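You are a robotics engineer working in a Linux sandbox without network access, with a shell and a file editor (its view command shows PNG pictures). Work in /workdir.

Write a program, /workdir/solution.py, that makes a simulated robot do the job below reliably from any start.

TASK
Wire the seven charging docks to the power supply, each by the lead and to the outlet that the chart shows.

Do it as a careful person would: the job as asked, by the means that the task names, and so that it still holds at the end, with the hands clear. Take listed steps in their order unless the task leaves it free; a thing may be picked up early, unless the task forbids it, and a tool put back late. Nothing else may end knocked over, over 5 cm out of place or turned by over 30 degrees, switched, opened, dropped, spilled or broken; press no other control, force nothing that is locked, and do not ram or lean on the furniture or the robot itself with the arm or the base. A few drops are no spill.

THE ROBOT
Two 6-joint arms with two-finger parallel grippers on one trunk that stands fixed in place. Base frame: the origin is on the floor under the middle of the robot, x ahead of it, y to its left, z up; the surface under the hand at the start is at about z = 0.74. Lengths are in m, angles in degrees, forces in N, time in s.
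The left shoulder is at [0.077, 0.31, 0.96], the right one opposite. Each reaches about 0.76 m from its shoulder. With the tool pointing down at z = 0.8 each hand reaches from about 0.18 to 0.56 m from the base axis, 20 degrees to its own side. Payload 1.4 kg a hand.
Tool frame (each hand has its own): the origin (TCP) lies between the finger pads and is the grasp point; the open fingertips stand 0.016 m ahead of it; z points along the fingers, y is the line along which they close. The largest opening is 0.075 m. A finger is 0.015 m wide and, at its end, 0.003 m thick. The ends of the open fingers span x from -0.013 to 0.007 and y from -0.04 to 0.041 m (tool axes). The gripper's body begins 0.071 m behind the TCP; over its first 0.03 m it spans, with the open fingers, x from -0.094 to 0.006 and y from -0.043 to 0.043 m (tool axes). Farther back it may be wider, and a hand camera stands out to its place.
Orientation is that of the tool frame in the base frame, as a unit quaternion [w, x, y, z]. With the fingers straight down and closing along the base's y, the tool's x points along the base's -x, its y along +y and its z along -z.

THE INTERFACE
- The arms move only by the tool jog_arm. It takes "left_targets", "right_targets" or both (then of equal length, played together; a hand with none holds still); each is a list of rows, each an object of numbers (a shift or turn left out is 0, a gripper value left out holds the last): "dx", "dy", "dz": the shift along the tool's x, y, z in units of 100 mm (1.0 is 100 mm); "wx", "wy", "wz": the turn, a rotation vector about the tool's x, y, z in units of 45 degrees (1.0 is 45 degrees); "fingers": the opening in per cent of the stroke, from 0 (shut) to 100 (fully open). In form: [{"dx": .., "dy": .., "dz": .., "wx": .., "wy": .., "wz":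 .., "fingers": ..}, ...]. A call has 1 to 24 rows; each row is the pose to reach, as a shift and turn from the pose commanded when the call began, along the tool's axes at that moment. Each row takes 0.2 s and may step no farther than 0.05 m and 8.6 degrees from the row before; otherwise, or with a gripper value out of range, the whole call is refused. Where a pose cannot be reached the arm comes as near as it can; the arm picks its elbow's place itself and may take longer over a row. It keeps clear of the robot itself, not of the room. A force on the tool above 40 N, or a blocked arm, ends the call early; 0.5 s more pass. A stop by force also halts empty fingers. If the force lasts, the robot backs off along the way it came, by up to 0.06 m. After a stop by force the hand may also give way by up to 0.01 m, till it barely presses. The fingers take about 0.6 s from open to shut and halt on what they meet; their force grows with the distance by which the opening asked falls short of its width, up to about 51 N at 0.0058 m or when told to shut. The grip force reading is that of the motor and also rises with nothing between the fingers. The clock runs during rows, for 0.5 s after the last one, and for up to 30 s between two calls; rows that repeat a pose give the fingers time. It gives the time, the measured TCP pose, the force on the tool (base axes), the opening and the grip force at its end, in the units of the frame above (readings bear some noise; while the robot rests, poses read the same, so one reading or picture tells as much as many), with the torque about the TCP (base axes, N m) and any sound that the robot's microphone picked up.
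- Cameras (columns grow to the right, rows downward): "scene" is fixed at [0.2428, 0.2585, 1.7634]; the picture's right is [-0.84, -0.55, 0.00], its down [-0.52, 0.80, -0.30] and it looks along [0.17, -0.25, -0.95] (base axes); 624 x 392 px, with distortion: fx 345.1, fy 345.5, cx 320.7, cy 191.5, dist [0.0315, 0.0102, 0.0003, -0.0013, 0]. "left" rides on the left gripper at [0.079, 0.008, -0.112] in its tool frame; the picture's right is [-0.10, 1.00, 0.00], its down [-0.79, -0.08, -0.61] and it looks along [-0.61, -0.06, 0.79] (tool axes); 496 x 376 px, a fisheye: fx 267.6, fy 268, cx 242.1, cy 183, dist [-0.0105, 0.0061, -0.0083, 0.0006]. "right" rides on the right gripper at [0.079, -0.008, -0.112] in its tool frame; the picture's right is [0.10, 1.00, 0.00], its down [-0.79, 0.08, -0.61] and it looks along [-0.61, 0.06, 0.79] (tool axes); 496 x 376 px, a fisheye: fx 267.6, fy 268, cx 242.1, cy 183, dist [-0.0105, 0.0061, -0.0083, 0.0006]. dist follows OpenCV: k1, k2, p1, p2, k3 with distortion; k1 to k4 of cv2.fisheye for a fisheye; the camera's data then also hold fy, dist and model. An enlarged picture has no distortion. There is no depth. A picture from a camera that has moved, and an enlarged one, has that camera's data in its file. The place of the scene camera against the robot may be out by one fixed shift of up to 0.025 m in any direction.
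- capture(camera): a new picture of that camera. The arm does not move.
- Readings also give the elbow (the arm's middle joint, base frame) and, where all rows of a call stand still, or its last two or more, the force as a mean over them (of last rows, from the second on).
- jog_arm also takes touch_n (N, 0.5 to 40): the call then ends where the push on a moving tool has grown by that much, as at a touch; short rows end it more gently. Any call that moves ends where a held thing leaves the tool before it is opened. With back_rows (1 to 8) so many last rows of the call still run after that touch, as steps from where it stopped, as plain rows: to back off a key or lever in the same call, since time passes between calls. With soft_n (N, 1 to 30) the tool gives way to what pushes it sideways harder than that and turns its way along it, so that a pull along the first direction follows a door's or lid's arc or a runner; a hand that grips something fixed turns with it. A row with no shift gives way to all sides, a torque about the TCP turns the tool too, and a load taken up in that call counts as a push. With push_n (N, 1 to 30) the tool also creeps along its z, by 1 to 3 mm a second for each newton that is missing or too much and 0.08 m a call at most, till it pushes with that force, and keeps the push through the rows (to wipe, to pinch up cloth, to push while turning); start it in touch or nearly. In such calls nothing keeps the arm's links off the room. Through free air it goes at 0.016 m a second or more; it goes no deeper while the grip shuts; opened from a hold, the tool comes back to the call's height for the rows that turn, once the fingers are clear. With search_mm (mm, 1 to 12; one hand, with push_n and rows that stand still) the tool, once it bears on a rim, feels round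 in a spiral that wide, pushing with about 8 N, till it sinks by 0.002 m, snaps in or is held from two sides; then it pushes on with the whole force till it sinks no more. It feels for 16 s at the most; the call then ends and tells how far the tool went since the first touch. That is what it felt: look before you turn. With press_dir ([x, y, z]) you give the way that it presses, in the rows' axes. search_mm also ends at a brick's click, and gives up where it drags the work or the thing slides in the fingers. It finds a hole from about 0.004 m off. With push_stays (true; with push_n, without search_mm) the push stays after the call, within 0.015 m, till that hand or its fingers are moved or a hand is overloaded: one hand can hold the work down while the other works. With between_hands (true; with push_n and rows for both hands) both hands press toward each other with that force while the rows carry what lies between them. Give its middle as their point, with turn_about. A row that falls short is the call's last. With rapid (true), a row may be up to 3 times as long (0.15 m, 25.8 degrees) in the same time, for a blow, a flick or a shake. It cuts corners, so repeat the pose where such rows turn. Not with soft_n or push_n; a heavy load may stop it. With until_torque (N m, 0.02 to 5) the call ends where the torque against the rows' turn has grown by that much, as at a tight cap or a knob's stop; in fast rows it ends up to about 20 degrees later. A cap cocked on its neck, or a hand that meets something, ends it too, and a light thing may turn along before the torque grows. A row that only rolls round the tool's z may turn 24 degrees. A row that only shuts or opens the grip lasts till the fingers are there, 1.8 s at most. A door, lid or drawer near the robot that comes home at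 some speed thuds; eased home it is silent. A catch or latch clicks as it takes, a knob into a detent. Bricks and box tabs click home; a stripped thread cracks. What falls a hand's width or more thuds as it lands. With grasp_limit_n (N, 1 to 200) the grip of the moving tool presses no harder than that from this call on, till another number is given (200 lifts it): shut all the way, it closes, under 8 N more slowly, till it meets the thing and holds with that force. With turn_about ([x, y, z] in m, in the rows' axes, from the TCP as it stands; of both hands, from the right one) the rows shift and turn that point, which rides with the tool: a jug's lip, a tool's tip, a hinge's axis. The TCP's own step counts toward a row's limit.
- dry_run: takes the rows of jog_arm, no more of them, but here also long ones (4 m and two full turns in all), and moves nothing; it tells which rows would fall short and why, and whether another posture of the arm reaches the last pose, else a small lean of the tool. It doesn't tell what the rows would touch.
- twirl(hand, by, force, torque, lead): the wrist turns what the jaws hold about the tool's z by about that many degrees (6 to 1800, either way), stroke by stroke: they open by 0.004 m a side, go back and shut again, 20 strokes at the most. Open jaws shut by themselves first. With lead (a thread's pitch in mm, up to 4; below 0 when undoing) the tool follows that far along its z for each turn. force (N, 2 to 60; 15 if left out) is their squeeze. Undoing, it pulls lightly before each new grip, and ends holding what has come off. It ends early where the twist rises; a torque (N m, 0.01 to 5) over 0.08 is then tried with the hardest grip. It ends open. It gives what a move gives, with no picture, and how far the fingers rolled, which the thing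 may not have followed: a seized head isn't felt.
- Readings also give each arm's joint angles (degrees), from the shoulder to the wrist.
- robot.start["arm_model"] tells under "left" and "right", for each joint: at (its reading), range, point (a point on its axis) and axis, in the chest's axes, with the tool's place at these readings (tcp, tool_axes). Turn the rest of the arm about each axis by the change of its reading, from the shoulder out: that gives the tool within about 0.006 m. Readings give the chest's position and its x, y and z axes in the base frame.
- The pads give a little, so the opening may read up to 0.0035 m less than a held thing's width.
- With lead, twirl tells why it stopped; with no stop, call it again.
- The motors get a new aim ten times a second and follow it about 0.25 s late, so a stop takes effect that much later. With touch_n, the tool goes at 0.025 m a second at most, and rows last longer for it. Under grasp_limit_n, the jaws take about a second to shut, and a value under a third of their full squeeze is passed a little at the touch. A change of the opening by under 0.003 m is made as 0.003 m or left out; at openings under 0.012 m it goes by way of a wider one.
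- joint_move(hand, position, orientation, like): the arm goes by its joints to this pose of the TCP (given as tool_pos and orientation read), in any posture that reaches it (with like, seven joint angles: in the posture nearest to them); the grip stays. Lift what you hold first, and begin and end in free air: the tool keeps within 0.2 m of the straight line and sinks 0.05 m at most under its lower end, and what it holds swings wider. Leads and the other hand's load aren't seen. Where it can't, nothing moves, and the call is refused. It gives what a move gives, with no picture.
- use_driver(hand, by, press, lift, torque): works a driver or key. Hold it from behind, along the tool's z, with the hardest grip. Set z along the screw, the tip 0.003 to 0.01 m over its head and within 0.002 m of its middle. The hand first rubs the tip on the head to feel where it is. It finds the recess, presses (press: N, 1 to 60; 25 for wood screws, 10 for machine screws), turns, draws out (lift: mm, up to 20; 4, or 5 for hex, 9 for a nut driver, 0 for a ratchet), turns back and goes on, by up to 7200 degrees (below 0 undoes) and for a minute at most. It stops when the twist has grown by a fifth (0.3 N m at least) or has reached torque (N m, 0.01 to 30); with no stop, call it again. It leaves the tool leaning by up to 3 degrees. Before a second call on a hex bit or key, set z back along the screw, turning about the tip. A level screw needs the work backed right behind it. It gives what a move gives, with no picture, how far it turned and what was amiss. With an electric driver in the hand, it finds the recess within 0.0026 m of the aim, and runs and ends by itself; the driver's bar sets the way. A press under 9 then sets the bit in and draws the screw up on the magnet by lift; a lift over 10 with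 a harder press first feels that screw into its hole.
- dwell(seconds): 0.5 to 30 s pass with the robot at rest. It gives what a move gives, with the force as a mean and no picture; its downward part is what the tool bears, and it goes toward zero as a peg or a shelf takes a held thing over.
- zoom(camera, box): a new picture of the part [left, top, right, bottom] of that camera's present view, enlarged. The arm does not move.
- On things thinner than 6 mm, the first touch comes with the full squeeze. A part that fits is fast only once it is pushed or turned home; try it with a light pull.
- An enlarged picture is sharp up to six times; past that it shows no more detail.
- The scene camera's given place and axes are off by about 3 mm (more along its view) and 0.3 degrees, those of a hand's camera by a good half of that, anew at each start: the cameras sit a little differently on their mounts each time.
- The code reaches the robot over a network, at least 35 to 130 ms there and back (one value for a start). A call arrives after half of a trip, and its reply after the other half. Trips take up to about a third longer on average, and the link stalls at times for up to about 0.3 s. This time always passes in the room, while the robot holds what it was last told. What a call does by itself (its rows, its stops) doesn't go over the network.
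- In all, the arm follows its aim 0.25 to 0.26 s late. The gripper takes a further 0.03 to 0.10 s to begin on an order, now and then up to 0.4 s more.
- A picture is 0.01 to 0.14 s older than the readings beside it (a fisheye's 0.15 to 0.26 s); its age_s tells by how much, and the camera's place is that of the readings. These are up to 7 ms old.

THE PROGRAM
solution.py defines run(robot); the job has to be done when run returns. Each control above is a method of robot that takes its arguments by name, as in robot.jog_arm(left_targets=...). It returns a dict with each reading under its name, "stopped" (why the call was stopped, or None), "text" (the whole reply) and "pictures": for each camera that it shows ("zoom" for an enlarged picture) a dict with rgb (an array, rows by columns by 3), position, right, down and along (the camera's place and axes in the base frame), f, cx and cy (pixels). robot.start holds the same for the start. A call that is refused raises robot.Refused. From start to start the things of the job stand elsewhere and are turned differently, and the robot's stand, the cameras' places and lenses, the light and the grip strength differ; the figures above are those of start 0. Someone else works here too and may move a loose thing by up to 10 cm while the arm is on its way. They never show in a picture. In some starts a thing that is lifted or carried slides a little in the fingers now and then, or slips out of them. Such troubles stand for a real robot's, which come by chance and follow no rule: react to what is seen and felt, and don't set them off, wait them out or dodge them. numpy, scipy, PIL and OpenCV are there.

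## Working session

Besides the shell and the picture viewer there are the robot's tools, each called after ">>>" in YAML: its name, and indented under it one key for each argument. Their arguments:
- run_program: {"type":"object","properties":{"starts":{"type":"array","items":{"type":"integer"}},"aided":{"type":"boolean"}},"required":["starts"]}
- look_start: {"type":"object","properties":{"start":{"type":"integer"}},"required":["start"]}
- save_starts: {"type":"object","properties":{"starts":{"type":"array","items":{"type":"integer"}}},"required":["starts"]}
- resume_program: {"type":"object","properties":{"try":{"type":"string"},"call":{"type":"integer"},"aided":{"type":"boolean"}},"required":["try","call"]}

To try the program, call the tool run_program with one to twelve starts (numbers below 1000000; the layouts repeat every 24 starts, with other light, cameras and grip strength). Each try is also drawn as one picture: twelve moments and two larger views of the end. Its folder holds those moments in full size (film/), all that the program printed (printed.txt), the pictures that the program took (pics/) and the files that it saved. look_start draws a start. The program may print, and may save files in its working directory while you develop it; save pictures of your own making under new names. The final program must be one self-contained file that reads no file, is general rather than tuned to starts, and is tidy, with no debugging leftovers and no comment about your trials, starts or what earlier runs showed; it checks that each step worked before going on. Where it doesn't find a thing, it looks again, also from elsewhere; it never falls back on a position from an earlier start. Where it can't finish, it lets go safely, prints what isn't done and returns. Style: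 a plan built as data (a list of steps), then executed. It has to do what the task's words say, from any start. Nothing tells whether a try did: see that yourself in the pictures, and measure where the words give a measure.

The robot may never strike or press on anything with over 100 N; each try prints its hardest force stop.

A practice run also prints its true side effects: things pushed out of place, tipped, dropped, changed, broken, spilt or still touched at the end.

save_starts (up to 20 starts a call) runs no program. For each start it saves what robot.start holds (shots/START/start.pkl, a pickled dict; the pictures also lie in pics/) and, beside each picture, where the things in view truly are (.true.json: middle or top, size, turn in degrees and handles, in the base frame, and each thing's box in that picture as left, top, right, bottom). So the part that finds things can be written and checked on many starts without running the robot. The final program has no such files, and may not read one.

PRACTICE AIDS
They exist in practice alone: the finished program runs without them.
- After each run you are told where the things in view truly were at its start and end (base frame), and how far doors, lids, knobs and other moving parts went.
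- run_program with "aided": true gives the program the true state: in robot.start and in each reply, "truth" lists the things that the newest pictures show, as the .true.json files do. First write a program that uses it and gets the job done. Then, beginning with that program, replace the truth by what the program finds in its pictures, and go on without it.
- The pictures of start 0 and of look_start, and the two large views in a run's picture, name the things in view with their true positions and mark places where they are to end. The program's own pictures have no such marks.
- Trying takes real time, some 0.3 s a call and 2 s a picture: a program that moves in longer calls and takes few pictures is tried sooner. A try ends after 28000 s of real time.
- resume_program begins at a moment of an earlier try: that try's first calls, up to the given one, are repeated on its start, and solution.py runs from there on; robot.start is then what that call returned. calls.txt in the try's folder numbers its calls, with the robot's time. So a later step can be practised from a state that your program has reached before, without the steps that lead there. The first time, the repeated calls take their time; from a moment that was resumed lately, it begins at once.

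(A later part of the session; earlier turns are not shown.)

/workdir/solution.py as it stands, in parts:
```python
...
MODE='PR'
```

>>> run_program:
  starts: [0,6,7,21,2,13,16,22]

```text
start 0: the program ran to its end; ended at 1161 s after 780 calls; force stops 0; side effects: none; picture: runs/014_start0/film.png
truly, at the start (base frame, m): red lead middle [0.388, 0.211, 0.743]; red plug middle [0.491, 0.24, 0.747], turned 111.0 degrees; red plug middle [0.508, 0.196, 0.747], turned 111.0 degrees; blue lead middle [0.257, 0.156, 0.743]; blue plug middle [0.37, 0.186, 0.747], turned 94.0 degrees; blue plug middle [0.373, 0.141, 0.747], turned 94.0 degrees; yellow lead middle [0.337, 0.069, 0.743]; yellow plug middle [0.451, 0.094, 0.747], turned 91.0 degrees; yellow plug middle [0.452, 0.048, 0.747], turned 91.0 degrees; green lead middle [0.311, -0.025, 0.743]; green plug middle [0.423, 0.01, 0.747], turned 96.0 degrees; green plug middle [0.427, -0.036, 0.747], turned 96.0 degrees; white lead middle [0.291, -0.103, 0.743]; white plug middle [0.407, -0.091, 0.747], turned 84.0 degrees; white plug middle [0.403, -0.137, 0.747], turned 84.0 degrees; orange lead middle [0.329, -0.184, 0.743]
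truly, at the end (base frame, m): red lead middle [0.438, 0.177, 0.775]; red plug middle [0.556, 0.16, 0.819], turned 90.0 degrees; red plug middle [0.48, 0.101, 0.765], turned 88.0 degrees; blue lead middle [0.428, 0.024, 0.793]; blue plug middle [0.555, -0.02, 0.819], turned 90.0 degrees; blue plug middle [0.481, 0.02, 0.764], turned 90.0 degrees; yellow lead middle [0.439, -0.089, 0.769]; yellow plug middle [0.479, -0.139, 0.764], turned 88.0 degrees; yellow plug middle [0.555, -0.11, 0.819], turned 89.0 degrees; green lead middle [0.444, 0.174, 0.775]; green plug middle [0.481, 0.06, 0.764], turned 90.0 degrees; green plug middle [0.556, 0.25, 0.819], turned 90.0 degrees; white lead middle [0.426, 0.007, 0.775]; white plug middle [0.481, -0.02, 0.764], turned 89.0 degrees; white plug middle [0.556, 0.07, 0.819], turned 90.0 degrees; orange lead middle [0.44, -0.204, 0.785]
166]   push (4, 4) [10.37  2.4   0.08] 
[c727 v166]   stop: stopped in row 6 (left hand): the arm was blocked; the commanded pose is now the measured one
[c727 v166]   push (8, 12, 15, 18, 20, 20) [12.66  2.04  0.39] 
[c729 v166]   stop: stopped in row 9 (left hand): the arm was blocked; the commanded pose is now the measured one
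[c729 v166]   push (12, 18, 23, 26, 26) [13.27  2.31  0.61] 
[c733 v166] ===== connect ('torch dock',)
[c735 v167] survey left 147 green(-74.9 148.3 -18.8 h32.2 p-3.1)
[c737 v168] choice left (-72.2 150.9 -19.4 h34.0 p-1.4) hold (9.0 0.0 -15.5 h0.0 p0.0) direct True cover 0.33
[c739 v169] hover (-73.4 149.3 -18.5 h33.3 p-0.0) 1.00 (-75.8 147.8 -16.2 h33.2 p-2.6) 1.00 (-80.9 145.6 -9.3 h33.9 p-0.9) 0.30
[c741 v169] down [ 2.45 -1.11  2.27]
[c742 v169] grip 0.0137
[c744 v170] held (11.0 -0.8 -16.3 h-0.7 p2.1) 0.59 expected (7.4 0.0 -17.6 h0.0 p0.0) cover 0.43 w 0.0137
[c744 v170] put green (-60.0 190.0 -17.5 h0.0 p0.0)
[c745 v170]   carry (-52.6 179.2 14.4 h-0.5 p1.6) strain 1.4
[c746 v170]   carry (-56.3 185.6 -3.0 h-0.3 p1.0) strain 2.1
[c753 v171] survey left 190 green(-58.8 181.9 -19.0 h26.2 p-5.5)
[c755 v172] choice left (-57.1 185.0 -19.2 h29.3 p-0.6) hold (12.0 0.0 -15.5 h0.0 p0.0) direct True cover 0.20
[c757 v173] hover (-57.1 182.2 -18.3 h28.7 p0.5) 0.83 (-59.9 181.0 -15.8 h28.4 p-2.2) 0.83 (-65.3 179.4 -8.8 h28.9 p0.1) 0.28
[c759 v173] down [ 0.91 -0.34  0.01]
[c760 v173] grip 0.0134
[c762 v174] held (12.6 -0.6 -14.8 h0.2 p1.3) 0.63 expected (11.1 0.0 -15.5 h0.0 p0.0) cover 0.00 w 0.0134
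[c763 v174]   carry (-53.8 183.7 79.3 h29.1 p0.9) strain 0.3
[c764 v174]   carry (-18.2 224.6 79.6 h14.3 p0.2) strain 0.3
[c765 v174]   carry (18.3 268.7 80.6 h0.2 p0.3) strain 0.2
[c766 v174]   carry (17.9 270.0 54.5 h-0.0 p-0.3) strain 0.3
[c769 v176] held (12.7 -0.6 -14.9 h0.3 p1.4) 0.65 expected (12.6 -0.6 -14.8 h0.2 p1.3) cover 0.00 w 0.0134
[c769 v176] socket True [ 0.   -0.28 -0.  ] tip [-12.67   0.67   0.58] bias [-0.06 -0.07 -0.08 -0.52  0.03 -0.21]
[c772 v176] near [-6.55  0.31 -0.16]
[c773 v176] poke [ 4.93  0.3  -0.79]
[c774 v176]   push (4, 4) [6.47 0.81 0.82] 
[c775 v176]   stop: stopped in row 6 (left hand): the arm was blocked; the commanded pose is now the measured one
[c775 v176]   push (8, 12, 15, 18, 20, 20) [14.85  0.12  0.87] snap
[c779 v176] TROUBLE these may not be right: outlet 1, torch dock
not done: check_all - these may not be right: outlet 1, torch dock
[c779 v176] ===== finish ()
real time 1594 in calls 1533

start 6: the program ran to its end; ended at 1147 s after 829 calls; force stops 0; side effects: none; picture: runs/014_start6/film.png
truly, at the start (base frame, m): red lead middle [0.417, 0.108, 0.743]; red plug middle [0.497, 0.195, 0.747], turned 124.0 degrees; red plug middle [0.523, 0.156, 0.747], turned 124.0 degrees; blue lead middle [0.287, 0.154, 0.743]; blue plug middle [0.393, 0.103, 0.747], turned 53.0 degrees; blue plug middle [0.365, 0.068, 0.747], turned 55.0 degrees; yellow lead middle [0.286, 0.03, 0.743]; yellow plug middle [0.402, 0.011, 0.747], turned 69.0 degrees; yellow plug middle [0.385, -0.032, 0.747], turned 69.0 degrees; green lead middle [0.351, -0.059, 0.743]; green plug middle [0.466, -0.082, 0.747], turned 68.0 degrees; green plug middle [0.449, -0.124, 0.747], turned 68.0 degrees; white lead middle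 [0.31, -0.226, 0.743]; white plug middle [0.424, -0.198, 0.747], turned 92.0 degrees; white plug middle [0.426, -0.244, 0.747], turned 92.0 degrees; orange lead middle [0.335, -0.32, 0.745]
truly, at the end (base frame, m): red lead middle [0.423, 0.07, 0.77]; red plug middle [0.556, 0.06, 0.819], turned 90.0 degrees; red plug middle [0.481, 0.0, 0.764], turned 90.0 degrees; blue lead middle [0.438, -0.052, 0.776]; blue plug middle [0.556, -0.12, 0.819], turned 90.0 degrees; blue plug middle [0.481, -0.08, 0.764], turned 90.0 degrees; yellow lead middle [0.42, -0.213, 0.762]; yellow plug middle [0.556, -0.21, 0.819], turned 90.0 degrees; yellow plug middle [0.481, -0.24, 0.764], turned 90.0 degrees; green lead middle [0.437, 0.074, 0.774]; green plug middle [0.481, -0.04, 0.764], turned 90.0 degrees; green plug middle [0.556, 0.15, 0.819], turned 90.0 degrees; white lead middle [0.432, -0.044, 0.786]; white plug middle [0.556, -0.03, 0.819], turned 91.0 degrees; white plug middle [0.48, -0.119, 0.765], turned 89.0 degrees; orange lead middle [0.423, -0.303, 0.769]
 v156] survey right 0
[c719 v157] survey right 0
[c721 v158] survey right -150
[c723 v159] survey right 150
[c725 v160] survey right -300
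[c728 v161] survey left 300
[c731 v162] survey right 0
[c733 v163] survey right -150
[c735 v164] survey right 150
[c737 v165] survey right -300
[c740 v166] survey left 300
[c740 v166] TROUBLE no loose blue plug is in sight
[c749 v170] shortfalls {'battery dock': [0.3], 'mister dock': [0.0], 'outlet 1': [0.0], 'outlet 2': [-0.0], 'outlet 3': [], 'outlet 4': [0.0], 'outlet 5': [], 'outlet 6': [-0.0], 'outlet 7': [-0.1], 'pager dock': [-0.3], 'radio dock': [-0.1], 'scanner dock': [0.1], 'torch dock': [-0.0]} set()
[c749 v170] ===== connect ('scrubber dock',)
[c751 v171] survey right 0
[c753 v172] survey right 0
[c755 v173] survey right -150
[c757 v174] survey right 150 blue(-16.5 28.6 -17.8 h-165.4 p-0.8)
[c757 v174] TROUBLE no hand can get at the blue plug
[c767 v178] shortfalls {'battery dock': [0.2], 'mister dock': [-0.1], 'outlet 1': [0.1], 'outlet 2': [-0.1], 'outlet 3': [], 'outlet 4': [0.0], 'outlet 5': [], 'outlet 6': [0.0], 'outlet 7': [-0.0], 'pager dock': [-0.3], 'radio dock': [-0.2], 'scanner dock': [0.1], 'torch dock': [0.1]} {'mister dock'}
[c767 v178] ===== connect ('scrubber dock',)
[c769 v179] survey right 29
[c771 v180] survey right 0
[c773 v181] survey right 150
[c775 v182] survey right -150
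[c778 v183] survey left 300
[c781 v184] survey right -300
[c783 v185] survey right 0
[c785 v186] survey right 150
[c787 v187] survey right -150
[c790 v188] survey left 300
[c793 v189] survey right -300
[c793 v189] TROUBLE no loose blue plug is in sight
[c803 v193] shortfalls {'battery dock': [0.4], 'mister dock': [-0.0], 'outlet 1': [0.0], 'outlet 2': [-0.0], 'outlet 3': [], 'outlet 4': [], 'outlet 5': [], 'outlet 6': [-0.1], 'outlet 7': [-0.0, 0.0], 'pager dock': [-0.4], 'radio dock': [-0.2], 'scanner dock': [0.1], 'torch dock': [0.1]} set()
[c803 v193] ===== connect ('scrubber dock',)
[c805 v194] survey right 0
[c807 v195] survey right 0
[c809 v196] survey right -150
[c811 v197] survey right 150
[c813 v198] survey right -300
[c816 v199] survey left 300
[c819 v200] survey right 0
[c821 v201] survey right -150
[c823 v202] survey right 150
[c825 v203] survey right -300
[c828 v204] survey left 300
[c828 v204] TROUBLE no loose blue plug is in sight
[c828 v204] TROUBLE these may not be right: scrubber dock
not done: check_all - these may not be right: scrubber dock
[c828 v204] ===== finish ()
real time 1539 in calls 1473

start 7: the program ran to its end; ended at 1179 s after 841 calls; force stops 0; side effects: none; picture: runs/014_start7/film.png
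truly, at the start (base frame, m): red lead middle [0.391, 0.255, 0.743]; red plug middle [0.501, 0.293, 0.747], turned 97.0 degrees; red plug middle [0.507, 0.247, 0.747], turned 97.0 degrees; blue lead middle [0.268, 0.097, 0.744]; blue plug middle [0.356, 0.178, 0.747], turned 124.0 degrees; blue plug middle [0.379, 0.132, 0.748], turned 117.0 degrees; yellow lead middle [0.328, 0.147, 0.744]; yellow plug middle [0.447, 0.134, 0.747], turned 72.0 degrees; yellow plug middle [0.426, 0.089, 0.747], turned 73.0 degrees; green lead middle [0.344, 0.063, 0.743]; green plug middle [0.458, 0.032, 0.747], turned 64.0 degrees; green plug middle [0.437, -0.008, 0.747], turned 64.0 degrees; white lead middle [0.282, -0.08, 0.743]; white plug middle [0.398, -0.098, 0.747], turned 70.0 degrees; white plug middle [0.383, -0.141, 0.747], turned 70.0 degrees; orange lead middle [0.265, -0.222, 0.743]
truly, at the end (base frame, m): red lead middle [0.423, 0.169, 0.77]; red plug middle [0.556, 0.16, 0.819], turned 90.0 degrees; red plug middle [0.481, 0.1, 0.764], turned 90.0 degrees; blue lead middle [0.435, -0.043, 0.77]; blue plug middle [0.556, -0.02, 0.819], turned 90.0 degrees; blue plug middle [0.481, 0.02, 0.764], turned 90.0 degrees; yellow lead middle [0.434, -0.088, 0.766]; yellow plug middle [0.48, -0.139, 0.763], turned 88.0 degrees; yellow plug middle [0.556, -0.11, 0.819], turned 90.0 degrees; green lead middle [0.438, 0.174, 0.772]; green plug middle [0.481, 0.06, 0.764], turned 90.0 degrees; green plug middle [0.556, 0.25, 0.819], turned 90.0 degrees; white lead middle [0.355, -0.06, 0.745]; white plug middle [0.481, -0.02, 0.764], turned 90.0 degrees; white plug middle [0.444, -0.153, 0.748], turned 61.0 degrees; orange lead middle [0.5, -0.167, 0.819]
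 p-1.7)
[c795 v170] TROUBLE the white plug cannot be looked at
[c795 v170] ===== connect ('pager dock',)
[c797 v171] survey right -230 orange(-87.7 -180.2 -18.1 h-68.5 p-0.9)
[c799 v172] choice right (-89.3 -180.3 -19.2 h-69.4 p-1.0) hold (17.0 0.0 -15.5 h0.0 p0.0) direct True cover 0.25
[c801 v173] hover (-88.0 -180.0 -18.2 h-69.2 p0.3) 1.00 (-89.2 -177.3 -16.0 h-69.0 p-2.0) 1.00 (-91.6 -172.0 -11.6 h-68.7 p-6.2) 0.63
[c803 v173] down [1.26 0.25 0.54]
[c804 v173] grip 0.0133
[c806 v174] held (21.3 -0.6 -15.8 h1.3 p3.0) 0.74 expected (17.1 0.0 -15.8 h0.0 p0.0) cover 0.00 w 0.0133
[c807 v174]   carry (-83.9 -185.1 78.8 h-67.8 p3.2) strain 0.4
[c808 v174]   carry (-33.1 -226.4 80.6 h-34.1 p1.6) strain 0.2
[c809 v174]   carry (16.4 -269.9 80.0 h-0.1 p-0.3) strain 0.4
[c810 v174]   carry (19.8 -269.5 55.4 h0.3 p-0.2) strain 0.7
[c813 v176] held (22.4 -0.5 -16.4 h1.3 p4.1) 0.76 expected (21.3 -0.6 -15.8 h1.3 p3.0) cover 0.00 w 0.0133
[c813 v176] socket True [0.   0.01 0.4 ] tip [-10.51   0.41   0.25] bias [-0.04 -0.15 -0.16 -0.01  0.16 -0.03]
[c816 v176] near [-4.29  0.17  0.52]
[c817 v176] poke [ 7.65 -0.07 -0.47]
[c818 v176]   push (4, 4) [8.88 0.15 0.89] 
[c819 v176]   stop: stopped in row 6 (right hand): the arm was blocked; the commanded pose is now the measured one
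[c819 v176]   push (8, 12, 15, 18, 20, 20) [13.63  1.26  0.71] 
[c821 v176]   stop: stopped in row 9 (right hand): the arm was blocked; the commanded pose is now the measured one
[c821 v176]   push (12, 18, 23, 26, 26) [16.75  0.93  2.35] 
[c823 v176]   push (0, 0) [14.02  1.59  2.1 ] 
[c824 v176]   stop: stopped in row 10 (right hand): the arm was blocked; the commanded pose is now the measured one
[c824 v176]   push (10, 18, 24, 28, 32, 32) [18.46  1.51  4.11] snap
[c838 v180] shortfalls {'battery dock': [1.2, 1.5], 'mister dock': [-0.2, -0.5], 'outlet 1': [0.1, 0.1], 'outlet 2': [-0.0, -0.0], 'outlet 3': [-0.1, 0.1], 'outlet 4': [-0.0, -0.4], 'outlet 5': [0.1, 0.1], 'outlet 6': [1.1, 0.5], 'outlet 7': [-0.1, -0.4], 'pager dock': [-0.5], 'radio dock': [-0.2, -0.4], 'scrubber dock': [0.1, 0.2], 'torch dock': [-0.0]} set()
[c838 v180] ===== connect ('scanner dock',)
[c840 v181] survey right -133 white(-48.0 -133.2 -18.5 h-26.3 p-2.9) white(-17.1 16.2 -18.0 h175.7 p-0.3)
[c840 v181] TROUBLE the white plug cannot be looked at
[c840 v181] TROUBLE these may not be right: scanner dock
not done: check_all - these may not be right: scanner dock
[c840 v181] ===== finish ()
real time 1746 in calls 1684

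start 21: the program ran to its end; ended at 1073 s after 728 calls; force stops 0; side effects: none; picture: runs/014_start21/film.png
truly, at the start (base frame, m): red lead middle [0.291, 0.261, 0.743]; red plug middle [0.4, 0.304, 0.747], turned 100.0 degrees; red plug middle [0.408, 0.258, 0.747], turned 100.0 degrees; blue lead middle [0.3, 0.182, 0.743]; blue plug middle [0.416, 0.203, 0.747], turned 89.0 degrees; blue plug middle [0.415, 0.157, 0.747], turned 89.0 degrees; yellow lead middle [0.275, 0.058, 0.743]; yellow plug middle [0.389, 0.084, 0.747], turned 92.0 degrees; yellow plug middle [0.391, 0.038, 0.747], turned 92.0 degrees; green lead middle [0.343, -0.012, 0.743]; green plug middle [0.458, 0.009, 0.747], turned 89.0 degrees; green plug middle [0.458, -0.037, 0.747], turned 89.0 degrees; white lead middle [0.258, -0.13, 0.743]; white plug middle [0.364, -0.08, 0.747], turned 104.0 degrees; white plug middle [0.375, -0.124, 0.747], turned 104.0 degrees; orange lead middle [0.343, -0.156, 0.748]
truly, at the end (base frame, m): red lead middle [0.423, 0.165, 0.768]; red plug middle [0.556, 0.16, 0.819], turned 90.0 degrees; red plug middle [0.48, 0.1, 0.764], turned 90.0 degrees; blue lead middle [0.433, -0.04, 0.772]; blue plug middle [0.556, -0.02, 0.819], turned 90.0 degrees; blue plug middle [0.481, 0.02, 0.764], turned 90.0 degrees; yellow lead middle [0.415, -0.12, 0.773]; yellow plug middle [0.479, -0.139, 0.763], turned 89.0 degrees; yellow plug middle [0.556, -0.11, 0.819], turned 90.0 degrees; green lead middle [0.438, 0.171, 0.772]; green plug middle [0.481, 0.06, 0.764], turned 90.0 degrees; green plug middle [0.556, 0.25, 0.819], turned 90.0 degrees; white lead middle [0.394, -0.035, 0.759]; white plug middle [0.48, -0.02, 0.764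], turned 90.0 degrees; white plug middle [0.44, 0.086, 0.752], turned 159.0 degrees; orange lead middle [0.422, -0.189, 0.78]
675 v147] poke [ 4.94 -0.82 -0.59]
[c676 v147]   push (4, 4) [ 6.62 -1.64  0.62] 
[c677 v147]   push (8, 12, 15, 18, 20, 20) [19.68 -2.31  3.37] snap
[c681 v147] ===== make_room ('mister dock',)
[c681 v147] ===== connect ('mister dock',)
[c683 v148] survey right -143 yellow(-35.0 -144.3 -18.9 h-22.1 p-4.9)
[c685 v149] choice right (-33.6 -146.0 -18.8 h-25.1 p-0.9) hold (12.0 0.0 -12.0 h0.0 p0.0) direct True cover 0.00
[c687 v150] hover (-35.5 -142.4 -18.0 h-24.5 p-0.1) 1.00 (-37.8 -141.6 -16.0 h-24.3 p-2.2) 1.00 (-40.1 -142.3 -8.0 h-25.8 p-0.4) 0.24
[c689 v150] down [ 1.15 -0.44  2.61]
[c690 v150] grip 0.0136
[c692 v151] held (12.8 -0.1 -13.2 h0.7 p1.8) 0.7 expected (10.7 0.0 -14.1 h0.0 p0.0) cover 0.00 w 0.0136
[c693 v151]   carry (-35.2 -146.3 78.3 h-24.2 p0.7) strain 0.2
[c694 v151]   carry (-7.6 -115.2 82.0 h-12.1 p0.4) strain 0.3
[c695 v151]   carry (17.5 -90.0 80.9 h-0.2 p-0.1) strain 0.6
[c696 v151]   carry (18.7 -89.1 56.8 h0.3 p-0.0) strain 0.6
[c699 v153] held (12.7 -0.2 -13.1 h0.5 p1.8) 0.7 expected (12.8 -0.1 -13.2 h0.7 p1.8) cover 0.00 w 0.0136
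[c699 v153] socket True [ 0.  -0.4  0.8] tip [-13.11   0.62  -1.58] bias [-0.    0.1  -0.38 -0.2   0.14 -0.  ]
[c704 v153] near [-6.78  0.43 -0.01]
[c705 v153] poke [ 4.68 -0.05 -0.86]
[c706 v153]   push (4, 4) [ 7.21 -0.41  0.21] 
[c707 v153]   push (8, 12, 15, 18, 20, 20) [19.44 -1.76  2.7 ] snap
[c711 v153] ===== check_all ()
[c722 v157] shortfalls {'battery dock': [-0.3, -0.1], 'mister dock': [0.1, 0.3], 'outlet 1': [0.2, 0.4], 'outlet 2': [-0.2, -0.1], 'outlet 3': [-0.2, -0.2], 'outlet 4': [0.2, 0.5], 'outlet 5': [-0.2, -0.2], 'outlet 6': [-0.0, -0.2], 'outlet 7': [1.8, 1.7], 'pager dock': [-0.2], 'radio dock': [0.1, -0.5], 'scrubber dock': [0.2, -0.1], 'torch dock': [-0.1]} set()
[c722 v157] ===== connect ('scanner dock',)
[c725 v158] survey left 112 white(-50.4 97.5 -17.4 h78.7 p-2.9) white(-16.3 -13.1 -17.8 h9.3 p0.1)
[c728 v159] TROUBLE the white plug is no longer where it was
[c728 v159] TROUBLE the right arm does not reach there
not done: check_all - the right arm does not reach there
[c728 v159] ===== finish ()
[c728 v159] TROUBLE the right arm does not reach there
[c728 v159] ===== finish ()
[c728 v159] TROUBLE the right arm does not reach there
[c728 v159] ===== finish ()
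[c728 v159] TROUBLE the right arm does not reach there
[c728 v159] ===== finish ()
[c728 v159] TROUBLE the right arm does not reach there
not done: finish - the right arm does not reach there
real time 1597 in calls 1539

start 2: the program ran to its end; ended at 1232 s after 821 calls; force stops 0; side effects: cp mister tipped; cp mister was pushed out of place; picture: runs/014_start2/film.png
truly, at the start (base frame, m): red lead middle [0.368, 0.134, 0.743]; red plug middle [0.466, 0.199, 0.747], turned 112.0 degrees; red plug middle [0.483, 0.156, 0.747], turned 112.0 degrees; blue lead middle [0.25, 0.065, 0.743]; blue plug middle [0.365, 0.063, 0.747], turned 80.0 degrees; blue plug middle [0.362, 0.045, 0.747], turned 90.0 degrees; yellow lead middle [0.332, -0.008, 0.743]; yellow plug middle [0.449, -0.008, 0.747], turned 79.0 degrees; yellow plug middle [0.439, -0.053, 0.747], turned 78.0 degrees; green lead middle [0.279, -0.111, 0.743]; green plug middle [0.395, -0.097, 0.747], turned 86.0 degrees; green plug middle [0.392, -0.143, 0.747], turned 86.0 degrees; white lead middle [0.256, -0.208, 0.743]; white plug middle [0.371, -0.186, 0.747], turned 90.0 degrees; white plug middle [0.37, -0.232, 0.747], turned 90.0 degrees; orange lead middle [0.426, -0.331, 0.744]
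truly, at the end (base frame, m): red lead middle [0.421, 0.071, 0.775]; red plug middle [0.556, 0.06, 0.819], turned 90.0 degrees; red plug middle [0.48, 0.001, 0.764], turned 87.0 degrees; blue lead middle [0.401, -0.063, 0.767]; blue plug middle [0.363, 0.104, 0.748], turned 169.0 degrees; blue plug middle [0.556, -0.12, 0.819], turned 90.0 degrees; yellow lead middle [0.424, -0.202, 0.766]; yellow plug middle [0.481, -0.24, 0.764], turned 90.0 degrees; yellow plug middle [0.555, -0.21, 0.818], turned 89.0 degrees; green lead middle [0.437, 0.075, 0.777]; green plug middle [0.481, -0.04, 0.764], turned 89.0 degrees; green plug middle [0.556, 0.15, 0.819], turned 91.0 degrees; white lead middle [0.35, -0.123, 0.746]; white plug middle [0.481, -0.12, 0.764], turned 90.0 degrees; white plug middle [0.411, -0.232, 0.748], turned 45.0 degrees; orange lead middle [0.421, -0.304, 0.771]
v179] TROUBLE the blue plug is no longer where it was
[c714 v179] ===== connect ('scanner dock',)
[c716 v180] survey right -113 white(-14.9 3.5 -18.1 h17.8 p-0.9)
[c716 v180] TROUBLE no hand can get at the white plug
[c726 v184] shortfalls {'battery dock': [-0.3, -0.5], 'mister dock': [0.8, 0.7], 'outlet 1': [0.4, 0.4], 'outlet 2': [-0.2, -0.1], 'outlet 4': [0.0, 0.1], 'outlet 5': [-0.2, -0.2], 'outlet 6': [-0.1, -0.0], 'outlet 7': [0.0, -0.0], 'pager dock': [-0.2], 'radio dock': [-0.2, -0.1], 'scrubber dock': [0.2, -0.3], 'torch dock': [0.1]} set()
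[c726 v184] ===== connect ('outlet 3',)
[c728 v185] survey right 221
[c730 v186] survey right 150
[c733 v187] survey left 300 blue(-131.5 221.2 -19.7 h75.4 p-6.1)
[c736 v188] TROUBLE the blue plug is no longer where it was
[c736 v188] ===== connect ('scanner dock',)
[c738 v189] survey right 4
[c740 v190] survey right 0
[c742 v191] survey right 150
[c744 v192] survey right -150
[c747 v193] survey left 300
[c750 v194] survey right -300
[c752 v195] survey right 0
[c754 v196] survey right 150
[c756 v197] survey right -150
[c759 v198] survey left 300
[c762 v199] survey right -300
[c762 v199] TROUBLE no loose white plug is in sight
[c772 v203] shortfalls {'battery dock': [-0.3, -0.5], 'mister dock': [0.9, 0.8], 'outlet 1': [0.3, 0.3], 'outlet 2': [-0.1, -0.1], 'outlet 4': [0.0, 0.2], 'outlet 5': [-0.2, -0.2], 'outlet 6': [-0.1, -0.0], 'outlet 7': [0.0, -0.1], 'pager dock': [-0.2], 'radio dock': [-0.5, 0.0], 'scrubber dock': [0.2, -0.3], 'torch dock': [0.2]} set()
[c772 v203] ===== connect ('outlet 3',)
[c774 v204] survey right 221
[c776 v205] survey right 150
[c779 v206] survey left 300
[c782 v207] survey right 0
[c784 v208] survey right -150
[c786 v209] survey right -300
[c788 v210] survey right 150
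[c791 v211] survey left 300 blue(-133.6 221.7 -18.3 h75.8 p-5.7)
[c794 v212] TROUBLE the blue plug is no longer where it was
[c794 v212] ===== connect ('scanner dock',)
[c796 v213] survey right 90
[c798 v214] survey right 150
[c800 v215] survey right 0
[c803 v216] survey left 300
[c806 v217] survey right -150
[c808 v218] survey right -300
[c810 v219] survey right 150
[c812 v220] survey right 0
[c815 v221] survey left 300
[c818 v222] survey right -150
[c820 v223] survey right -300
[c820 v223] TROUBLE no loose white plug is in sight
[c820 v223] TROUBLE these may not be right: outlet 3, scanner dock
not done: check_all - these may not be right: outlet 3, scanner dock
[c820 v223] ===== finish ()
real time 1546 in calls 1474

start 13: the program ran to its end; ended at 2345 s after 1578 calls; force stops 1, the hardest at 40 N; side effects: cp scrubber tipped; cp scrubber was pushed out of place; picture: runs/014_start13/film.png
truly, at the start (base frame, m): red lead middle [0.262, 0.175, 0.744]; red plug middle [0.367, 0.234, 0.747], turned 107.0 degrees; red plug middle [0.374, 0.19, 0.747], turned 109.0 degrees; blue lead middle [0.369, 0.21, 0.745]; blue plug middle [0.483, 0.188, 0.747], turned 68.0 degrees; blue plug middle [0.465, 0.146, 0.747], turned 68.0 degrees; yellow lead middle [0.293, 0.113, 0.746]; yellow plug middle [0.394, 0.068, 0.748], turned -108.0 degrees; yellow plug middle [0.37, 0.028, 0.747], turned -140.0 degrees; green lead middle [0.346, 0.03, 0.743]; green plug middle [0.461, 0.007, 0.747], turned 68.0 degrees; green plug middle [0.443, -0.036, 0.747], turned 67.0 degrees; white lead middle [0.34, -0.077, 0.743]; white plug middle [0.457, -0.093, 0.747], turned 71.0 degrees; white plug middle [0.442, -0.136, 0.747], turned 71.0 degrees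; orange lead middle [0.317, -0.215, 0.743]
truly, at the end (base frame, m): red lead middle [0.462, 0.026, 0.77]; red plug middle [0.472, 0.052, 0.749], turned 105.0 degrees; red plug middle [0.554, 0.109, 0.819], turned 92.0 degrees; blue lead middle [0.467, -0.022, 0.78]; blue plug middle [0.555, -0.069, 0.818], turned -93.0 degrees; blue plug middle [0.519, -0.091, 0.801], turned -4.0 degrees; yellow lead middle [0.477, -0.106, 0.779]; yellow plug middle [0.477, -0.189, 0.764], turned 88.0 degrees; yellow plug middle [0.556, -0.16, 0.819], turned 90.0 degrees; green lead middle [0.433, 0.145, 0.765]; green plug middle [0.429, 0.002, 0.749], turned 29.0 degrees; green plug middle [0.556, 0.2, 0.819], turned 90.0 degrees; white lead middle [0.379, -0.085, 0.751]; white plug middle [0.479, -0.07, 0.763], turned 91.0 degrees; white plug middle [0.478, -0.023, 0.751], turned 137.0 degrees; orange lead middle [0.441, -0.246, 0.775]
(4, 4) [12.31 -3.39  7.45] 
[c1510 v313]   push (0, 0) [-2.71 -0.59 -4.59] 
[c1512 v314] held (23.2 -0.2 -18.3 h0.5 p0.2) 0.74 expected (22.8 -0.1 -18.1 h0.6 p-0.1) cover 0.00 w 0.0135
[c1512 v314] socket True [ 0.    3.04 -0.47] tip [-9.35 -5.9   2.34] bias [ 0.02 -0.11 -0.24 -0.48 -0.03  0.06]
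[c1516 v314] near [-3.35 -0.16  0.33]
[c1517 v314] poke [ 7.26 -1.95  1.35]
[c1518 v314]   push (4, 4) [12.64 -0.14  3.46] 
[c1519 v314]   stop: stopped in row 6 (left hand): the arm was blocked; the commanded pose is now the measured one
[c1519 v314]   push (8, 12, 15, 18, 20, 20) [12.36 -0.65  3.18] 
[c1521 v314]   stop: stopped in row 9 (left hand): the arm was blocked; the commanded pose is now the measured one
[c1521 v314]   push (12, 18, 23, 26, 26) [14.1  -0.42  4.8 ] 
[c1523 v314]   push (0, 0) [-7.53  3.66 -7.61] 
[c1525 v315] held (23.5 -0.2 -18.6 h0.5 p-0.0) 0.74 expected (23.2 -0.2 -18.3 h0.5 p0.2) cover 0.00 w 0.0135
[c1525 v315] socket True [ 0.   -1.12 -0.19] tip [-10.71   0.7    0.51] bias [-0.   -0.18 -0.08 -0.49  0.15  0.22]
[c1526 v315] near [-3.43 -0.06 -0.19]
[c1527 v315] poke [ 6.97 -1.73  1.72]
[c1528 v315]   push (4, 4) [12.82 -0.63  4.87] 
[c1529 v315]   push (0, 0) [-8.17  2.36 -6.99] 
[c1531 v316] held (23.8 -0.2 -18.7 h0.5 p0.0) 0.76 expected (23.5 -0.2 -18.6 h0.5 p-0.0) cover 0.00 w 0.0135
[c1531 v316] socket True [ 0.    0.99 -2.84] tip [-11.37   1.33   2.61] bias [ 0.01 -0.22 -0.03 -0.49 -0.08  0.05]
[c1537 v316] near [-6.05  0.47  0.35]
[c1538 v316] poke [ 6.65 -1.48  1.16]
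[c1539 v316]   push (4, 4) [12.86 -2.36  5.2 ] 
[c1540 v316]   push (0, 0) [-8.64  1.46 -9.52] 
[c1541 v316] TROUBLE the green plug does not go into outlet 2
[c1546 v316] ===== connect ('outlet 3',)
[c1550 v317] survey right 124
[c1552 v318] survey right 150
[c1554 v319] survey right 0
[c1557 v320] survey left 300
[c1560 v321] survey right -150
[c1562 v322] survey right -300
[c1564 v323] survey right 150
[c1566 v324] survey right 0
[c1569 v325] survey left 300
[c1572 v326] survey right -150
[c1574 v327] survey right -300
[c1574 v327] TROUBLE no loose blue plug is in sight
[c1574 v327] ===== connect ('scanner dock',)
[c1577 v328] survey left 90 white(-11.3 46.3 -18.2 h59.4 p-2.8)
[c1577 v328] TROUBLE no hand can get at the white plug
[c1577 v328] TROUBLE these may not be right: outlet 1, outlet 2, outlet 3, scanner dock
not done: check_all - these may not be right: outlet 1, outlet 2, outlet 3, scanner dock
[c1577 v328] ===== finish ()
real time 3547 in calls 3433

start 16: the program ran to its end; ended at 791 s after 556 calls; force stops 0; side effects: none; picture: runs/014_start16/film.png
truly, at the start (base frame, m): red lead middle [0.399, 0.104, 0.744]; red plug middle [0.505, 0.149, 0.747], turned 102.0 degrees; red plug middle [0.515, 0.104, 0.747], turned 102.0 degrees; blue lead middle [0.274, 0.101, 0.743]; blue plug middle [0.39, 0.087, 0.747], turned 72.0 degrees; blue plug middle [0.376, 0.045, 0.747], turned 74.0 degrees; yellow lead middle [0.327, 0.012, 0.743]; yellow plug middle [0.443, 0.027, 0.747], turned 88.0 degrees; yellow plug middle [0.44, -0.018, 0.747], turned 86.0 degrees; green lead middle [0.313, -0.165, 0.743]; green plug middle [0.41, -0.1, 0.747], turned 113.0 degrees; green plug middle [0.428, -0.142, 0.747], turned 113.0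 degrees; white lead middle [0.267, -0.24, 0.743]; white plug middle [0.373, -0.189, 0.747], turned 105.0 degrees; white plug middle [0.384, -0.233, 0.747], turned 105.0 degrees; orange lead middle [0.265, -0.334, 0.743]
truly, at the end (base frame, m): red lead middle [0.419, 0.009, 0.798]; red plug middle [0.556, 0.06, 0.819], turned 90.0 degrees; red plug middle [0.481, 0.0, 0.764], turned 90.0 degrees; blue lead middle [0.425, -0.063, 0.804]; blue plug middle [0.556, -0.12, 0.819], turned 89.0 degrees; blue plug middle [0.481, -0.08, 0.764], turned 90.0 degrees; yellow lead middle [0.44, -0.176, 0.766]; yellow plug middle [0.48, -0.24, 0.763], turned 88.0 degrees; yellow plug middle [0.556, -0.21, 0.819], turned 89.0 degrees; green lead middle [0.443, 0.059, 0.796]; green plug middle [0.481, -0.04, 0.764], turned 90.0 degrees; green plug middle [0.556, 0.15, 0.819], turned 91.0 degrees; white lead middle [0.427, -0.079, 0.766]; white plug middle [0.481, -0.12, 0.764], turned 90.0 degrees; white plug middle [0.556, -0.03, 0.819], turned 90.0 degrees; orange lead middle [0.44, -0.264, 0.782]
= make_room ('pager dock',)
[c504 v110] ===== connect ('pager dock',)
[c506 v111] survey right -111 orange(-110.6 -151.6 -19.7 h-79.9 p0.2)
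[c508 v112] choice right (-109.0 -153.6 -19.1 h-80.2 p-0.8) hold (12.0 0.0 -12.0 h0.0 p0.0) direct True cover 0.00
[c510 v113] hover (-108.3 -152.3 -17.9 h-79.6 p0.5) 1.00 (-108.9 -149.8 -15.9 h-79.5 p-1.7) 1.00 (-111.0 -143.8 -9.7 h-80.3 p-1.0) 0.39
[c512 v113] down [ 2.33 -0.74  2.68]
[c513 v113] grip 0.0133
[c515 v114] held (11.7 -0.4 -14.5 h0.0 p0.4) 0.63 expected (11.0 0.0 -14.6 h0.0 p0.0) cover 0.00 w 0.0133
[c516 v114]   carry (-107.3 -154.4 79.4 h-79.6 p0.9) strain 0.5
[c517 v114]   carry (-64.4 -194.0 80.8 h-53.8 p0.6) strain 0.1
[c518 v114]   carry (-22.0 -232.2 78.9 h-26.7 p0.1) strain 0.2
[c519 v114]   carry (15.8 -268.5 81.0 h-0.2 p-0.4) strain 0.4
[c520 v114]   carry (19.2 -270.0 54.5 h0.5 p-0.1) strain 0.4
[c523 v116] held (11.8 -0.4 -14.5 h-0.1 p0.7) 0.63 expected (11.7 -0.4 -14.5 h0.0 p0.4) cover 0.00 w 0.0133
[c523 v116] socket True [-0.    2.57  2.06] tip [-11.29  -2.05  -0.23] bias [-0.09 -0.15 -0.01 -0.51  0.1  -0.14]
[c525 v116] near [-2.96  0.56 -0.42]
[c526 v116] poke [ 6.   -0.69  1.52]
[c527 v116]   push (4, 4) [ 7.06 -0.81  2.92] 
[c528 v116]   push (8, 12, 15, 18, 20, 20) [11.96 -0.39  5.37] 
[c529 v116]   push (0, 0) [-7.05 -1.04 -1.94] 
[c531 v117] held (11.9 -0.4 -14.6 h-0.0 p0.7) 0.63 expected (11.8 -0.4 -14.5 h-0.1 p0.7) cover 0.00 w 0.0133
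[c531 v117] socket True [0.   2.53 0.1 ] tip [-12.07  -3.75   1.04] bias [-0.03 -0.23  0.11 -0.51  0.1  -0.05]
[c535 v117] near [-6.86 -0.36 -0.4 ]
[c536 v117] poke [ 4.01  2.4  -3.52]
[c537 v117]   push (4, 4) [7.87 0.61 0.41] 
[c538 v117]   stop: stopped in row 6 (right hand): the arm was blocked; the commanded pose is now the measured one
[c538 v117]   push (8, 12, 15, 18, 20, 20) [12.3   0.99  0.34] 
[c540 v117]   stop: stopped in row 9 (right hand): the arm was blocked; the commanded pose is now the measured one
[c540 v117]   push (12, 18, 23, 26, 26) [16.84  1.29  1.28] snap
[c544 v117] ===== check_all ()
[c555 v121] shortfalls {'battery dock': [-0.3, -0.3], 'mister dock': [0.1, 0.1], 'outlet 1': [-0.0, 0.2], 'outlet 2': [0.0, -0.4], 'outlet 3': [0.1, -0.4], 'outlet 4': [0.0, 0.3], 'outlet 5': [-0.1, -0.0], 'outlet 6': [-0.3, -0.2], 'outlet 7': [0.5, 0.3], 'pager dock': [-0.1], 'radio dock': [-0.4, -0.3], 'scanner dock': [0.2, 0.4], 'scrubber dock': [0.0, 0.1], 'torch dock': [0.2]} set()
[c555 v121] ===== finish ()
real time 1165 in calls 1126

start 22: the program ran to its end; ended at 1122 s after 783 calls; force stops 0; side effects: none; picture: runs/014_start22/film.png
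truly, at the start (base frame, m): red lead middle [0.395, 0.156, 0.743]; red plug middle [0.497, 0.215, 0.747], turned 108.0 degrees; red plug middle [0.511, 0.171, 0.747], turned 108.0 degrees; blue lead middle [0.279, 0.086, 0.744]; blue plug middle [0.383, 0.142, 0.748], turned 107.0 degrees; blue plug middle [0.396, 0.097, 0.747], turned 107.0 degrees; yellow lead middle [0.349, 0.072, 0.748]; yellow plug middle [0.465, 0.081, 0.747], turned 82.0 degrees; yellow plug middle [0.458, 0.035, 0.747], turned 81.0 degrees; green lead middle [0.307, -0.013, 0.743]; green plug middle [0.422, -0.038, 0.747], turned 67.0 degrees; green plug middle [0.404, -0.08, 0.747], turned 67.0 degrees; white lead middle [0.335, -0.204, 0.743]; white plug middle [0.428, -0.133, 0.747], turned 117.0 degrees; white plug middle [0.448, -0.174, 0.747], turned 117.0 degrees; orange lead middle [0.396, -0.329, 0.744]
truly, at the end (base frame, m): red lead middle [0.442, 0.034, 0.772]; red plug middle [0.556, 0.11, 0.819], turned 90.0 degrees; red plug middle [0.481, 0.05, 0.764], turned 91.0 degrees; blue lead middle [0.363, -0.006, 0.751]; blue plug middle [0.47, -0.009, 0.75], turned 69.0 degrees; blue plug middle [0.481, -0.03, 0.765], turned 89.0 degrees; yellow lead middle [0.431, -0.213, 0.772]; yellow plug middle [0.481, -0.19, 0.764], turned 90.0 degrees; yellow plug middle [0.556, -0.16, 0.819], turned 90.0 degrees; green lead middle [0.436, 0.124, 0.783]; green plug middle [0.481, 0.01, 0.764], turned 89.0 degrees; green plug middle [0.556, 0.2, 0.819], turned 90.0 degrees; white lead middle [0.347, -0.086, 0.747]; white plug middle [0.481, -0.07, 0.764], turned 90.0 degrees; white plug middle [0.418, -0.186, 0.748], turned 57.0 degrees; orange lead middle [0.423, -0.268, 0.776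]
v183] survey left 150
[c685 v184] survey left 0
[c687 v185] survey left 300
[c690 v186] survey right -150
[c692 v187] survey right -300
[c695 v188] survey left 150
[c697 v189] survey left 0
[c699 v190] survey left 300
[c702 v191] survey right -150
[c704 v192] survey right -300
[c704 v192] TROUBLE no loose white plug is in sight
[c704 v192] ===== connect ('scrubber dock',)
[c706 v193] survey right 60 blue(-20.6 61.6 -18.9 h-18.5 p-9.1)
[c706 v193] TROUBLE no hand can get at the blue plug
[c716 v197] shortfalls {'battery dock': [-0.1, -0.1], 'mister dock': [0.0, 0.0], 'outlet 1': [0.0, 0.1], 'outlet 2': [0.0, 0.0], 'outlet 3': [-0.1, -0.1], 'outlet 4': [-0.0, 0.1], 'outlet 5': [-0.0, -0.1], 'outlet 6': [0.1, 0.1], 'outlet 7': [-0.1, -0.1], 'pager dock': [0.0], 'radio dock': [-0.0, -0.1], 'torch dock': [-0.0]} set()
[c716 v197] ===== connect ('scanner dock',)
[c719 v198] survey left 90
[c721 v199] survey left 150
[c723 v200] survey left 0
[c725 v201] survey left 300
[c728 v202] survey right -150
[c730 v203] survey right -300
[c733 v204] survey left 150
[c735 v205] survey left 0
[c737 v206] survey left 300
[c740 v207] survey right -150
[c742 v208] survey right -300
[c742 v208] TROUBLE no loose white plug is in sight
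[c742 v208] ===== connect ('scrubber dock',)
[c744 v209] survey right 62 blue(-18.8 61.8 -19.0 h-18.8 p-8.7)
[c744 v209] TROUBLE no hand can get at the blue plug
[c754 v213] shortfalls {'battery dock': [-0.1, -0.1], 'mister dock': [0.1, 0.0], 'outlet 1': [0.0, 0.1], 'outlet 2': [0.0, 0.1], 'outlet 3': [-0.1, -0.1], 'outlet 4': [-0.0, 0.0], 'outlet 5': [-0.0, -0.0], 'outlet 6': [0.1, 0.1], 'outlet 7': [-0.1, -0.0], 'pager dock': [-0.1], 'radio dock': [-0.1, -0.2], 'torch dock': [-0.0]} set()
[c754 v213] ===== connect ('scanner dock',)
[c757 v214] survey left 90
[c759 v215] survey left 150
[c761 v216] survey left 0
[c763 v217] survey left 300
[c766 v218] survey right -150
[c768 v219] survey right -300
[c771 v220] survey left 150
[c773 v221] survey left 0
[c775 v222] survey left 300
[c778 v223] survey right -150
[c780 v224] survey right -300
[c780 v224] TROUBLE no loose white plug is in sight
[c780 v224] ===== connect ('scrubber dock',)
[c782 v225] survey right 62 blue(-20.5 61.0 -19.1 h-18.5 p-9.3)
[c782 v225] TROUBLE no hand can get at the blue plug
[c782 v225] TROUBLE these may not be right: scanner dock, scrubber dock
not done: check_all - these may not be right: scanner dock, scrubber dock
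[c782 v225] ===== finish ()
real time 1367 in calls 1301
```

```bash
cd /workdir; cat > dev/sum.sh <<'E'
#!/bin/bash
# condensed story of a run
for d in /workdir/runs/$1*; do echo "## $(basename $d) $(grep MODE $d/printed.txt)"; 
python3 - $d/printed.txt <<'P'
import sys,re
out=[];cur=None
for l in open(sys.argv[1]):
    m=re.match(r"\[c(\d+) v(-?\d+)\] (.*)",l)
    if not m:
        if l.startswith('not done') or 'Error' in l: out.append('\n  '+l.strip())
        continue
    c,v,t=m.groups()
    if t.startswith('====='):
        n=t.split()[1]; a=re.sub(r"[()',]",'',' '.join(t.split()[2:])).replace('outlet ','o').replace(' dock','')
        if n in('get_bearings','finish'): continue
        cur=' %s%s@%s'%({'connect':'','make_room':'room:','set_aside':'aside:'}.get(n,n+':'),a[:12],v)
        if n!='make_room': out.append(cur); cur=None
    else:
        k=None
        if t.startswith('TROUBLE'): k='[v%s %s]'%(v,t[8:].replace('the ','').replace(' plug','')[:40])
        elif t.startswith('put'): k='+put'
        elif t.startswith('socket'): k='.'
        elif t.startswith('too wide'): k='+wide'
        elif 'pop' in t: k='+POP'
        if k:
            if cur: out.append(cur); cur=None
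            out.append(k)
print(''.join(out)[:int(2500)])
P
done
E
chmod +x dev/sum.sh; dev/sum.sh 014
```

```text
## 014_start0 MODE R
 aside:yellow -0.15@19+put o7@25. o2@32. aside:green 0.1@38+put o4@43. o3@50. scrubber@56. room:o1@62+put o1@67. radio@74. torch@80[v83 fingers missed green] torch@83[v85 green is no longer where it was] torch@85+put[v92 fingers missed green] torch@92[v95 fingers missed green]
  not done: connect torch dock - the fingers missed the green plug scanner@96. o5@104. battery@111. o6@118. pager@124.. mister@131. check_all:@137 torch@141[v144 fingers missed green] torch@148[v151 fingers missed green] torch@155+put[v161 green is no longer where it was] reseat:o1 np.float6@165 torch@166+put.[v176 these may not be right: outlet 1, torch ]
  not done: check_all - these may not be right: outlet 1, torch dock
## 014_start13 MODE P
 aside:yellow -0.15@19+put o7@25. o1@32.. radio@41+put. o2@51[v54 fingers missed green] o2@54+put[v58 green lead is snagged] o2@58[v60 green is no longer where it was] o2@60[v62 green is no longer where it was]
  not done: connect outlet 2 - the green plug is no longer where it was torch@63[v66 fingers missed green] torch@66. o4@72. scanner@80......[v93 white does not go into scanner dock] scanner@93[v95 white is no longer where it was] scanner@95[v97 white is no longer where it was] scanner@97[v99 white is no longer where it was]
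  not done: connect scanner dock - the white plug is no longer where it was o3@100[v102 blue is no longer where it was] o3@102[v104 blue is no longer where it was] o3@104[v106 blue is no longer where it was] o3@106[v108 blue is no longer where it was]
  not done: connect outlet 3 - the blue plug is no longer where it was scrubber@109.. o6@117. mister@124[v128 right arm does not reach there] mister@128+put+put. o5@144......[v155 purple does not go into outlet 5] o5@155......[v166 purple does not go into outlet 5] o5@166[v169 fingers missed purple] o5@169.[v178 purple slipped out of fingers]
  not done: connect outlet 5 - the purple plug slipped out of the fingers battery@179. pager@185+put. check_all:@195 o2@199[v201 green is no longer where it was] o3@201[v202 blue cannot be looked at] o5@202......[v213 purple does not go into outlet 5] scanner@213[v224 no loose white is in sight] scrubber@224[v227 right arm does not reach there] o2@231[v232 no hand can get at green] o3@232[v235 right arm does not reach there] o5@235......[v246 purple does not go into outlet 5] scanner@246[v257 no loose white is in sight] scrubber@257[v260 right arm does not reach there] o2@264[v265 no hand can get at green] o3@265[v268 right arm does not reach there] o5@268. scanner@274[v285 no loose white is in sight] scrubber@285. o1@295[v304 red is no longer where it was] o2@304......[v316 green does not go into outlet 2] o3@316[v327 no loose blue is in sight] scanner@327[v328 no hand can get at white][v328 these may not be right: outlet 1, outlet]
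  not done: check_all - these may not be right: outlet 1, outlet 2, outlet 3, scanner dock
## 014_start16 MODE P
 aside:yellow -0.15@19+put o7@25. o1@32. radio@39. o2@46. torch@53. o4@59. scanner@66. o3@72. scrubber@78. o6@85. mister@91. o5@97. battery@104. pager@110.. check_all:@117
## 014_start2 MODE P
 aside:yellow -0.15@19+put o7@25. o1@32. radio@39. o2@46. torch@52. o4@58. scanner@66[v71 fingers missed white] scanner@71[v74 fingers missed white] scanner@74[v85 no loose white is in sight] scanner@85[v96 no loose white is in sight]
  not done: connect scanner dock - no loose white plug is in sight o3@96[v99 fingers missed blue] o3@99[v102 fingers missed blue] o3@102[v105 fingers missed blue] o3@105[v108 fingers missed blue]
  not done: connect outlet 3 - the fingers missed the blue plug scrubber@108. o6@115. mister@122[v124 yellow is no longer where it was] mister@124[v126 yellow is no longer where it was] mister@126.. o5@135. battery@142. pager@148. check_all:@154 o3@158[v167 blue is no longer where it was] scanner@167[v171 white sits badly in fingers] o3@175[v179 blue is no longer where it was] scanner@179[v180 no hand can get at white] o3@184[v188 blue is no longer where it was] scanner@188[v199 no loose white is in sight] o3@203[v212 blue is no longer where it was] scanner@212[v223 no loose white is in sight][v223 these may not be right: outlet 3, scanne]
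  not done: check_all - these may not be right: outlet 3, scanner dock
## 014_start21 MODE R
 aside:yellow -0.15@19+put room:o7@24+put o7@29. o2@36. aside:green 0.1@42+put o4@48. o3@55. scrubber@62. room:o1@68+put o1@73. radio@80. torch@86. scanner@92......[v104 white does not go into scanner dock] scanner@104[v107 fingers missed white] scanner@107[v110 white is no longer where it was] scanner@110[v112 white is no longer where it was]
  not done: connect scanner dock - the white plug is no longer where it was room:o5@112+put o5@117. battery@124. o6@131+put. pager@141. mister@147. check_all:@153 scanner@157[v159 white is no longer where it was][v159 right arm does not reach there]
  not done: check_all - the right arm does not reach there[v159 right arm does not reach there][v159 right arm does not reach there][v159 right arm does not reach there][v159 right arm does not reach there]
  not done: finish - the right arm does not reach there
## 014_start22 MODE P
 aside:yellow -0.15@19+put room:o7@24+put+put o7@33. o1@40. radio@47. o2@54. torch@61. o4@67. scanner@74[v82 white is no longer where it was] scanner@82[v93 no loose white is in sight] scanner@93[v104 no loose white is in sight] scanner@104[v115 white is no longer where it was]
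  not done: connect scanner dock - the white plug is no longer where it was o3@115. scrubber@121[v122 no hand can get at blue] scrubber@122[v123 no hand can get at blue] scrubber@123[v124 no hand can get at blue] scrubber@124[v125 no hand can get at blue]
  not done: connect scrubber dock - no hand can get at the blue plug o6@126. mister@132. o5@139. battery@146. pager@152. check_all:@158 scanner@162[v173 no loose white is in sight] scrubber@173[v177 no hand can get at blue] scanner@181[v192 no loose white is in sight] scrubber@192[v193 no hand can get at blue] scanner@197[v208 no loose white is in sight] scrubber@208[v209 no hand can get at blue] scanner@213[v224 no loose white is in sight] scrubber@224[v225 no hand can get at blue][v225 these may not be right: scanner dock, sc]
  not done: check_all - these may not be right: scanner dock, scrubber dock
## 014_start6 MODE R
 aside:yellow -0.15@19+put o7@25. o2@31. aside:green 0.1@37+put o4@42[v45 fingers missed white] o4@45[v48 fingers missed white] o4@48. o3@55. scrubber@62. room:o1@68+put o1@73. radio@80. torch@86. scanner@92. o5@100. battery@107. o6@114[v117 fingers missed orange] o6@117[v120 fingers missed orange] o6@120[v123 fingers missed orange] o6@123+put+put.. pager@139. mister@145. check_all:@151 scrubber@155[v166 no loose blue is in sight] scrubber@170[v174 no hand can get at blue] scrubber@178[v189 no loose blue is in sight] scrubber@193[v204 no loose blue is in sight][v204 these may not be right: scrubber dock]
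  not done: check_all - these may not be right: scrubber dock
## 014_start7 MODE R
 aside:yellow -0.15@19+put o7@25. o2@32. aside:green 0.1@38+put o4@43[v46 fingers missed white] o4@46. o3@53. scrubber@59. room:o1@65+put o1@70. radio@77. torch@83. scanner@89[v94 fingers missed white] scanner@94[v95 white cannot be looked at] scanner@95[v96 white cannot be looked at] scanner@96[v97 white cannot be looked at]
  not done: connect scanner dock - the white plug cannot be looked at o5@98. battery@105. o6@112. pager@118......[v129 orange does not go into pager dock] pager@129[v132 orange is no longer where it was] pager@132[v134 orange is no longer where it was] pager@134[v136 orange is no longer where it was]
  not done: connect pager dock - the orange plug is no longer where it was mister@137. check_all:@143 scanner@147[v148 white cannot be looked at] pager@148[v151 fingers missed orange] scanner@155[v156 white cannot be looked at] pager@156+put+put[v164 orange lead is snagged] reseat:o5 np.float6@168 scanner@169[v170 white cannot be looked at] pager@170. scanner@180[v181 white cannot be looked at][v181 these may not be right: scanner dock]
  not done: check_all - these may not be right: scanner dock
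```

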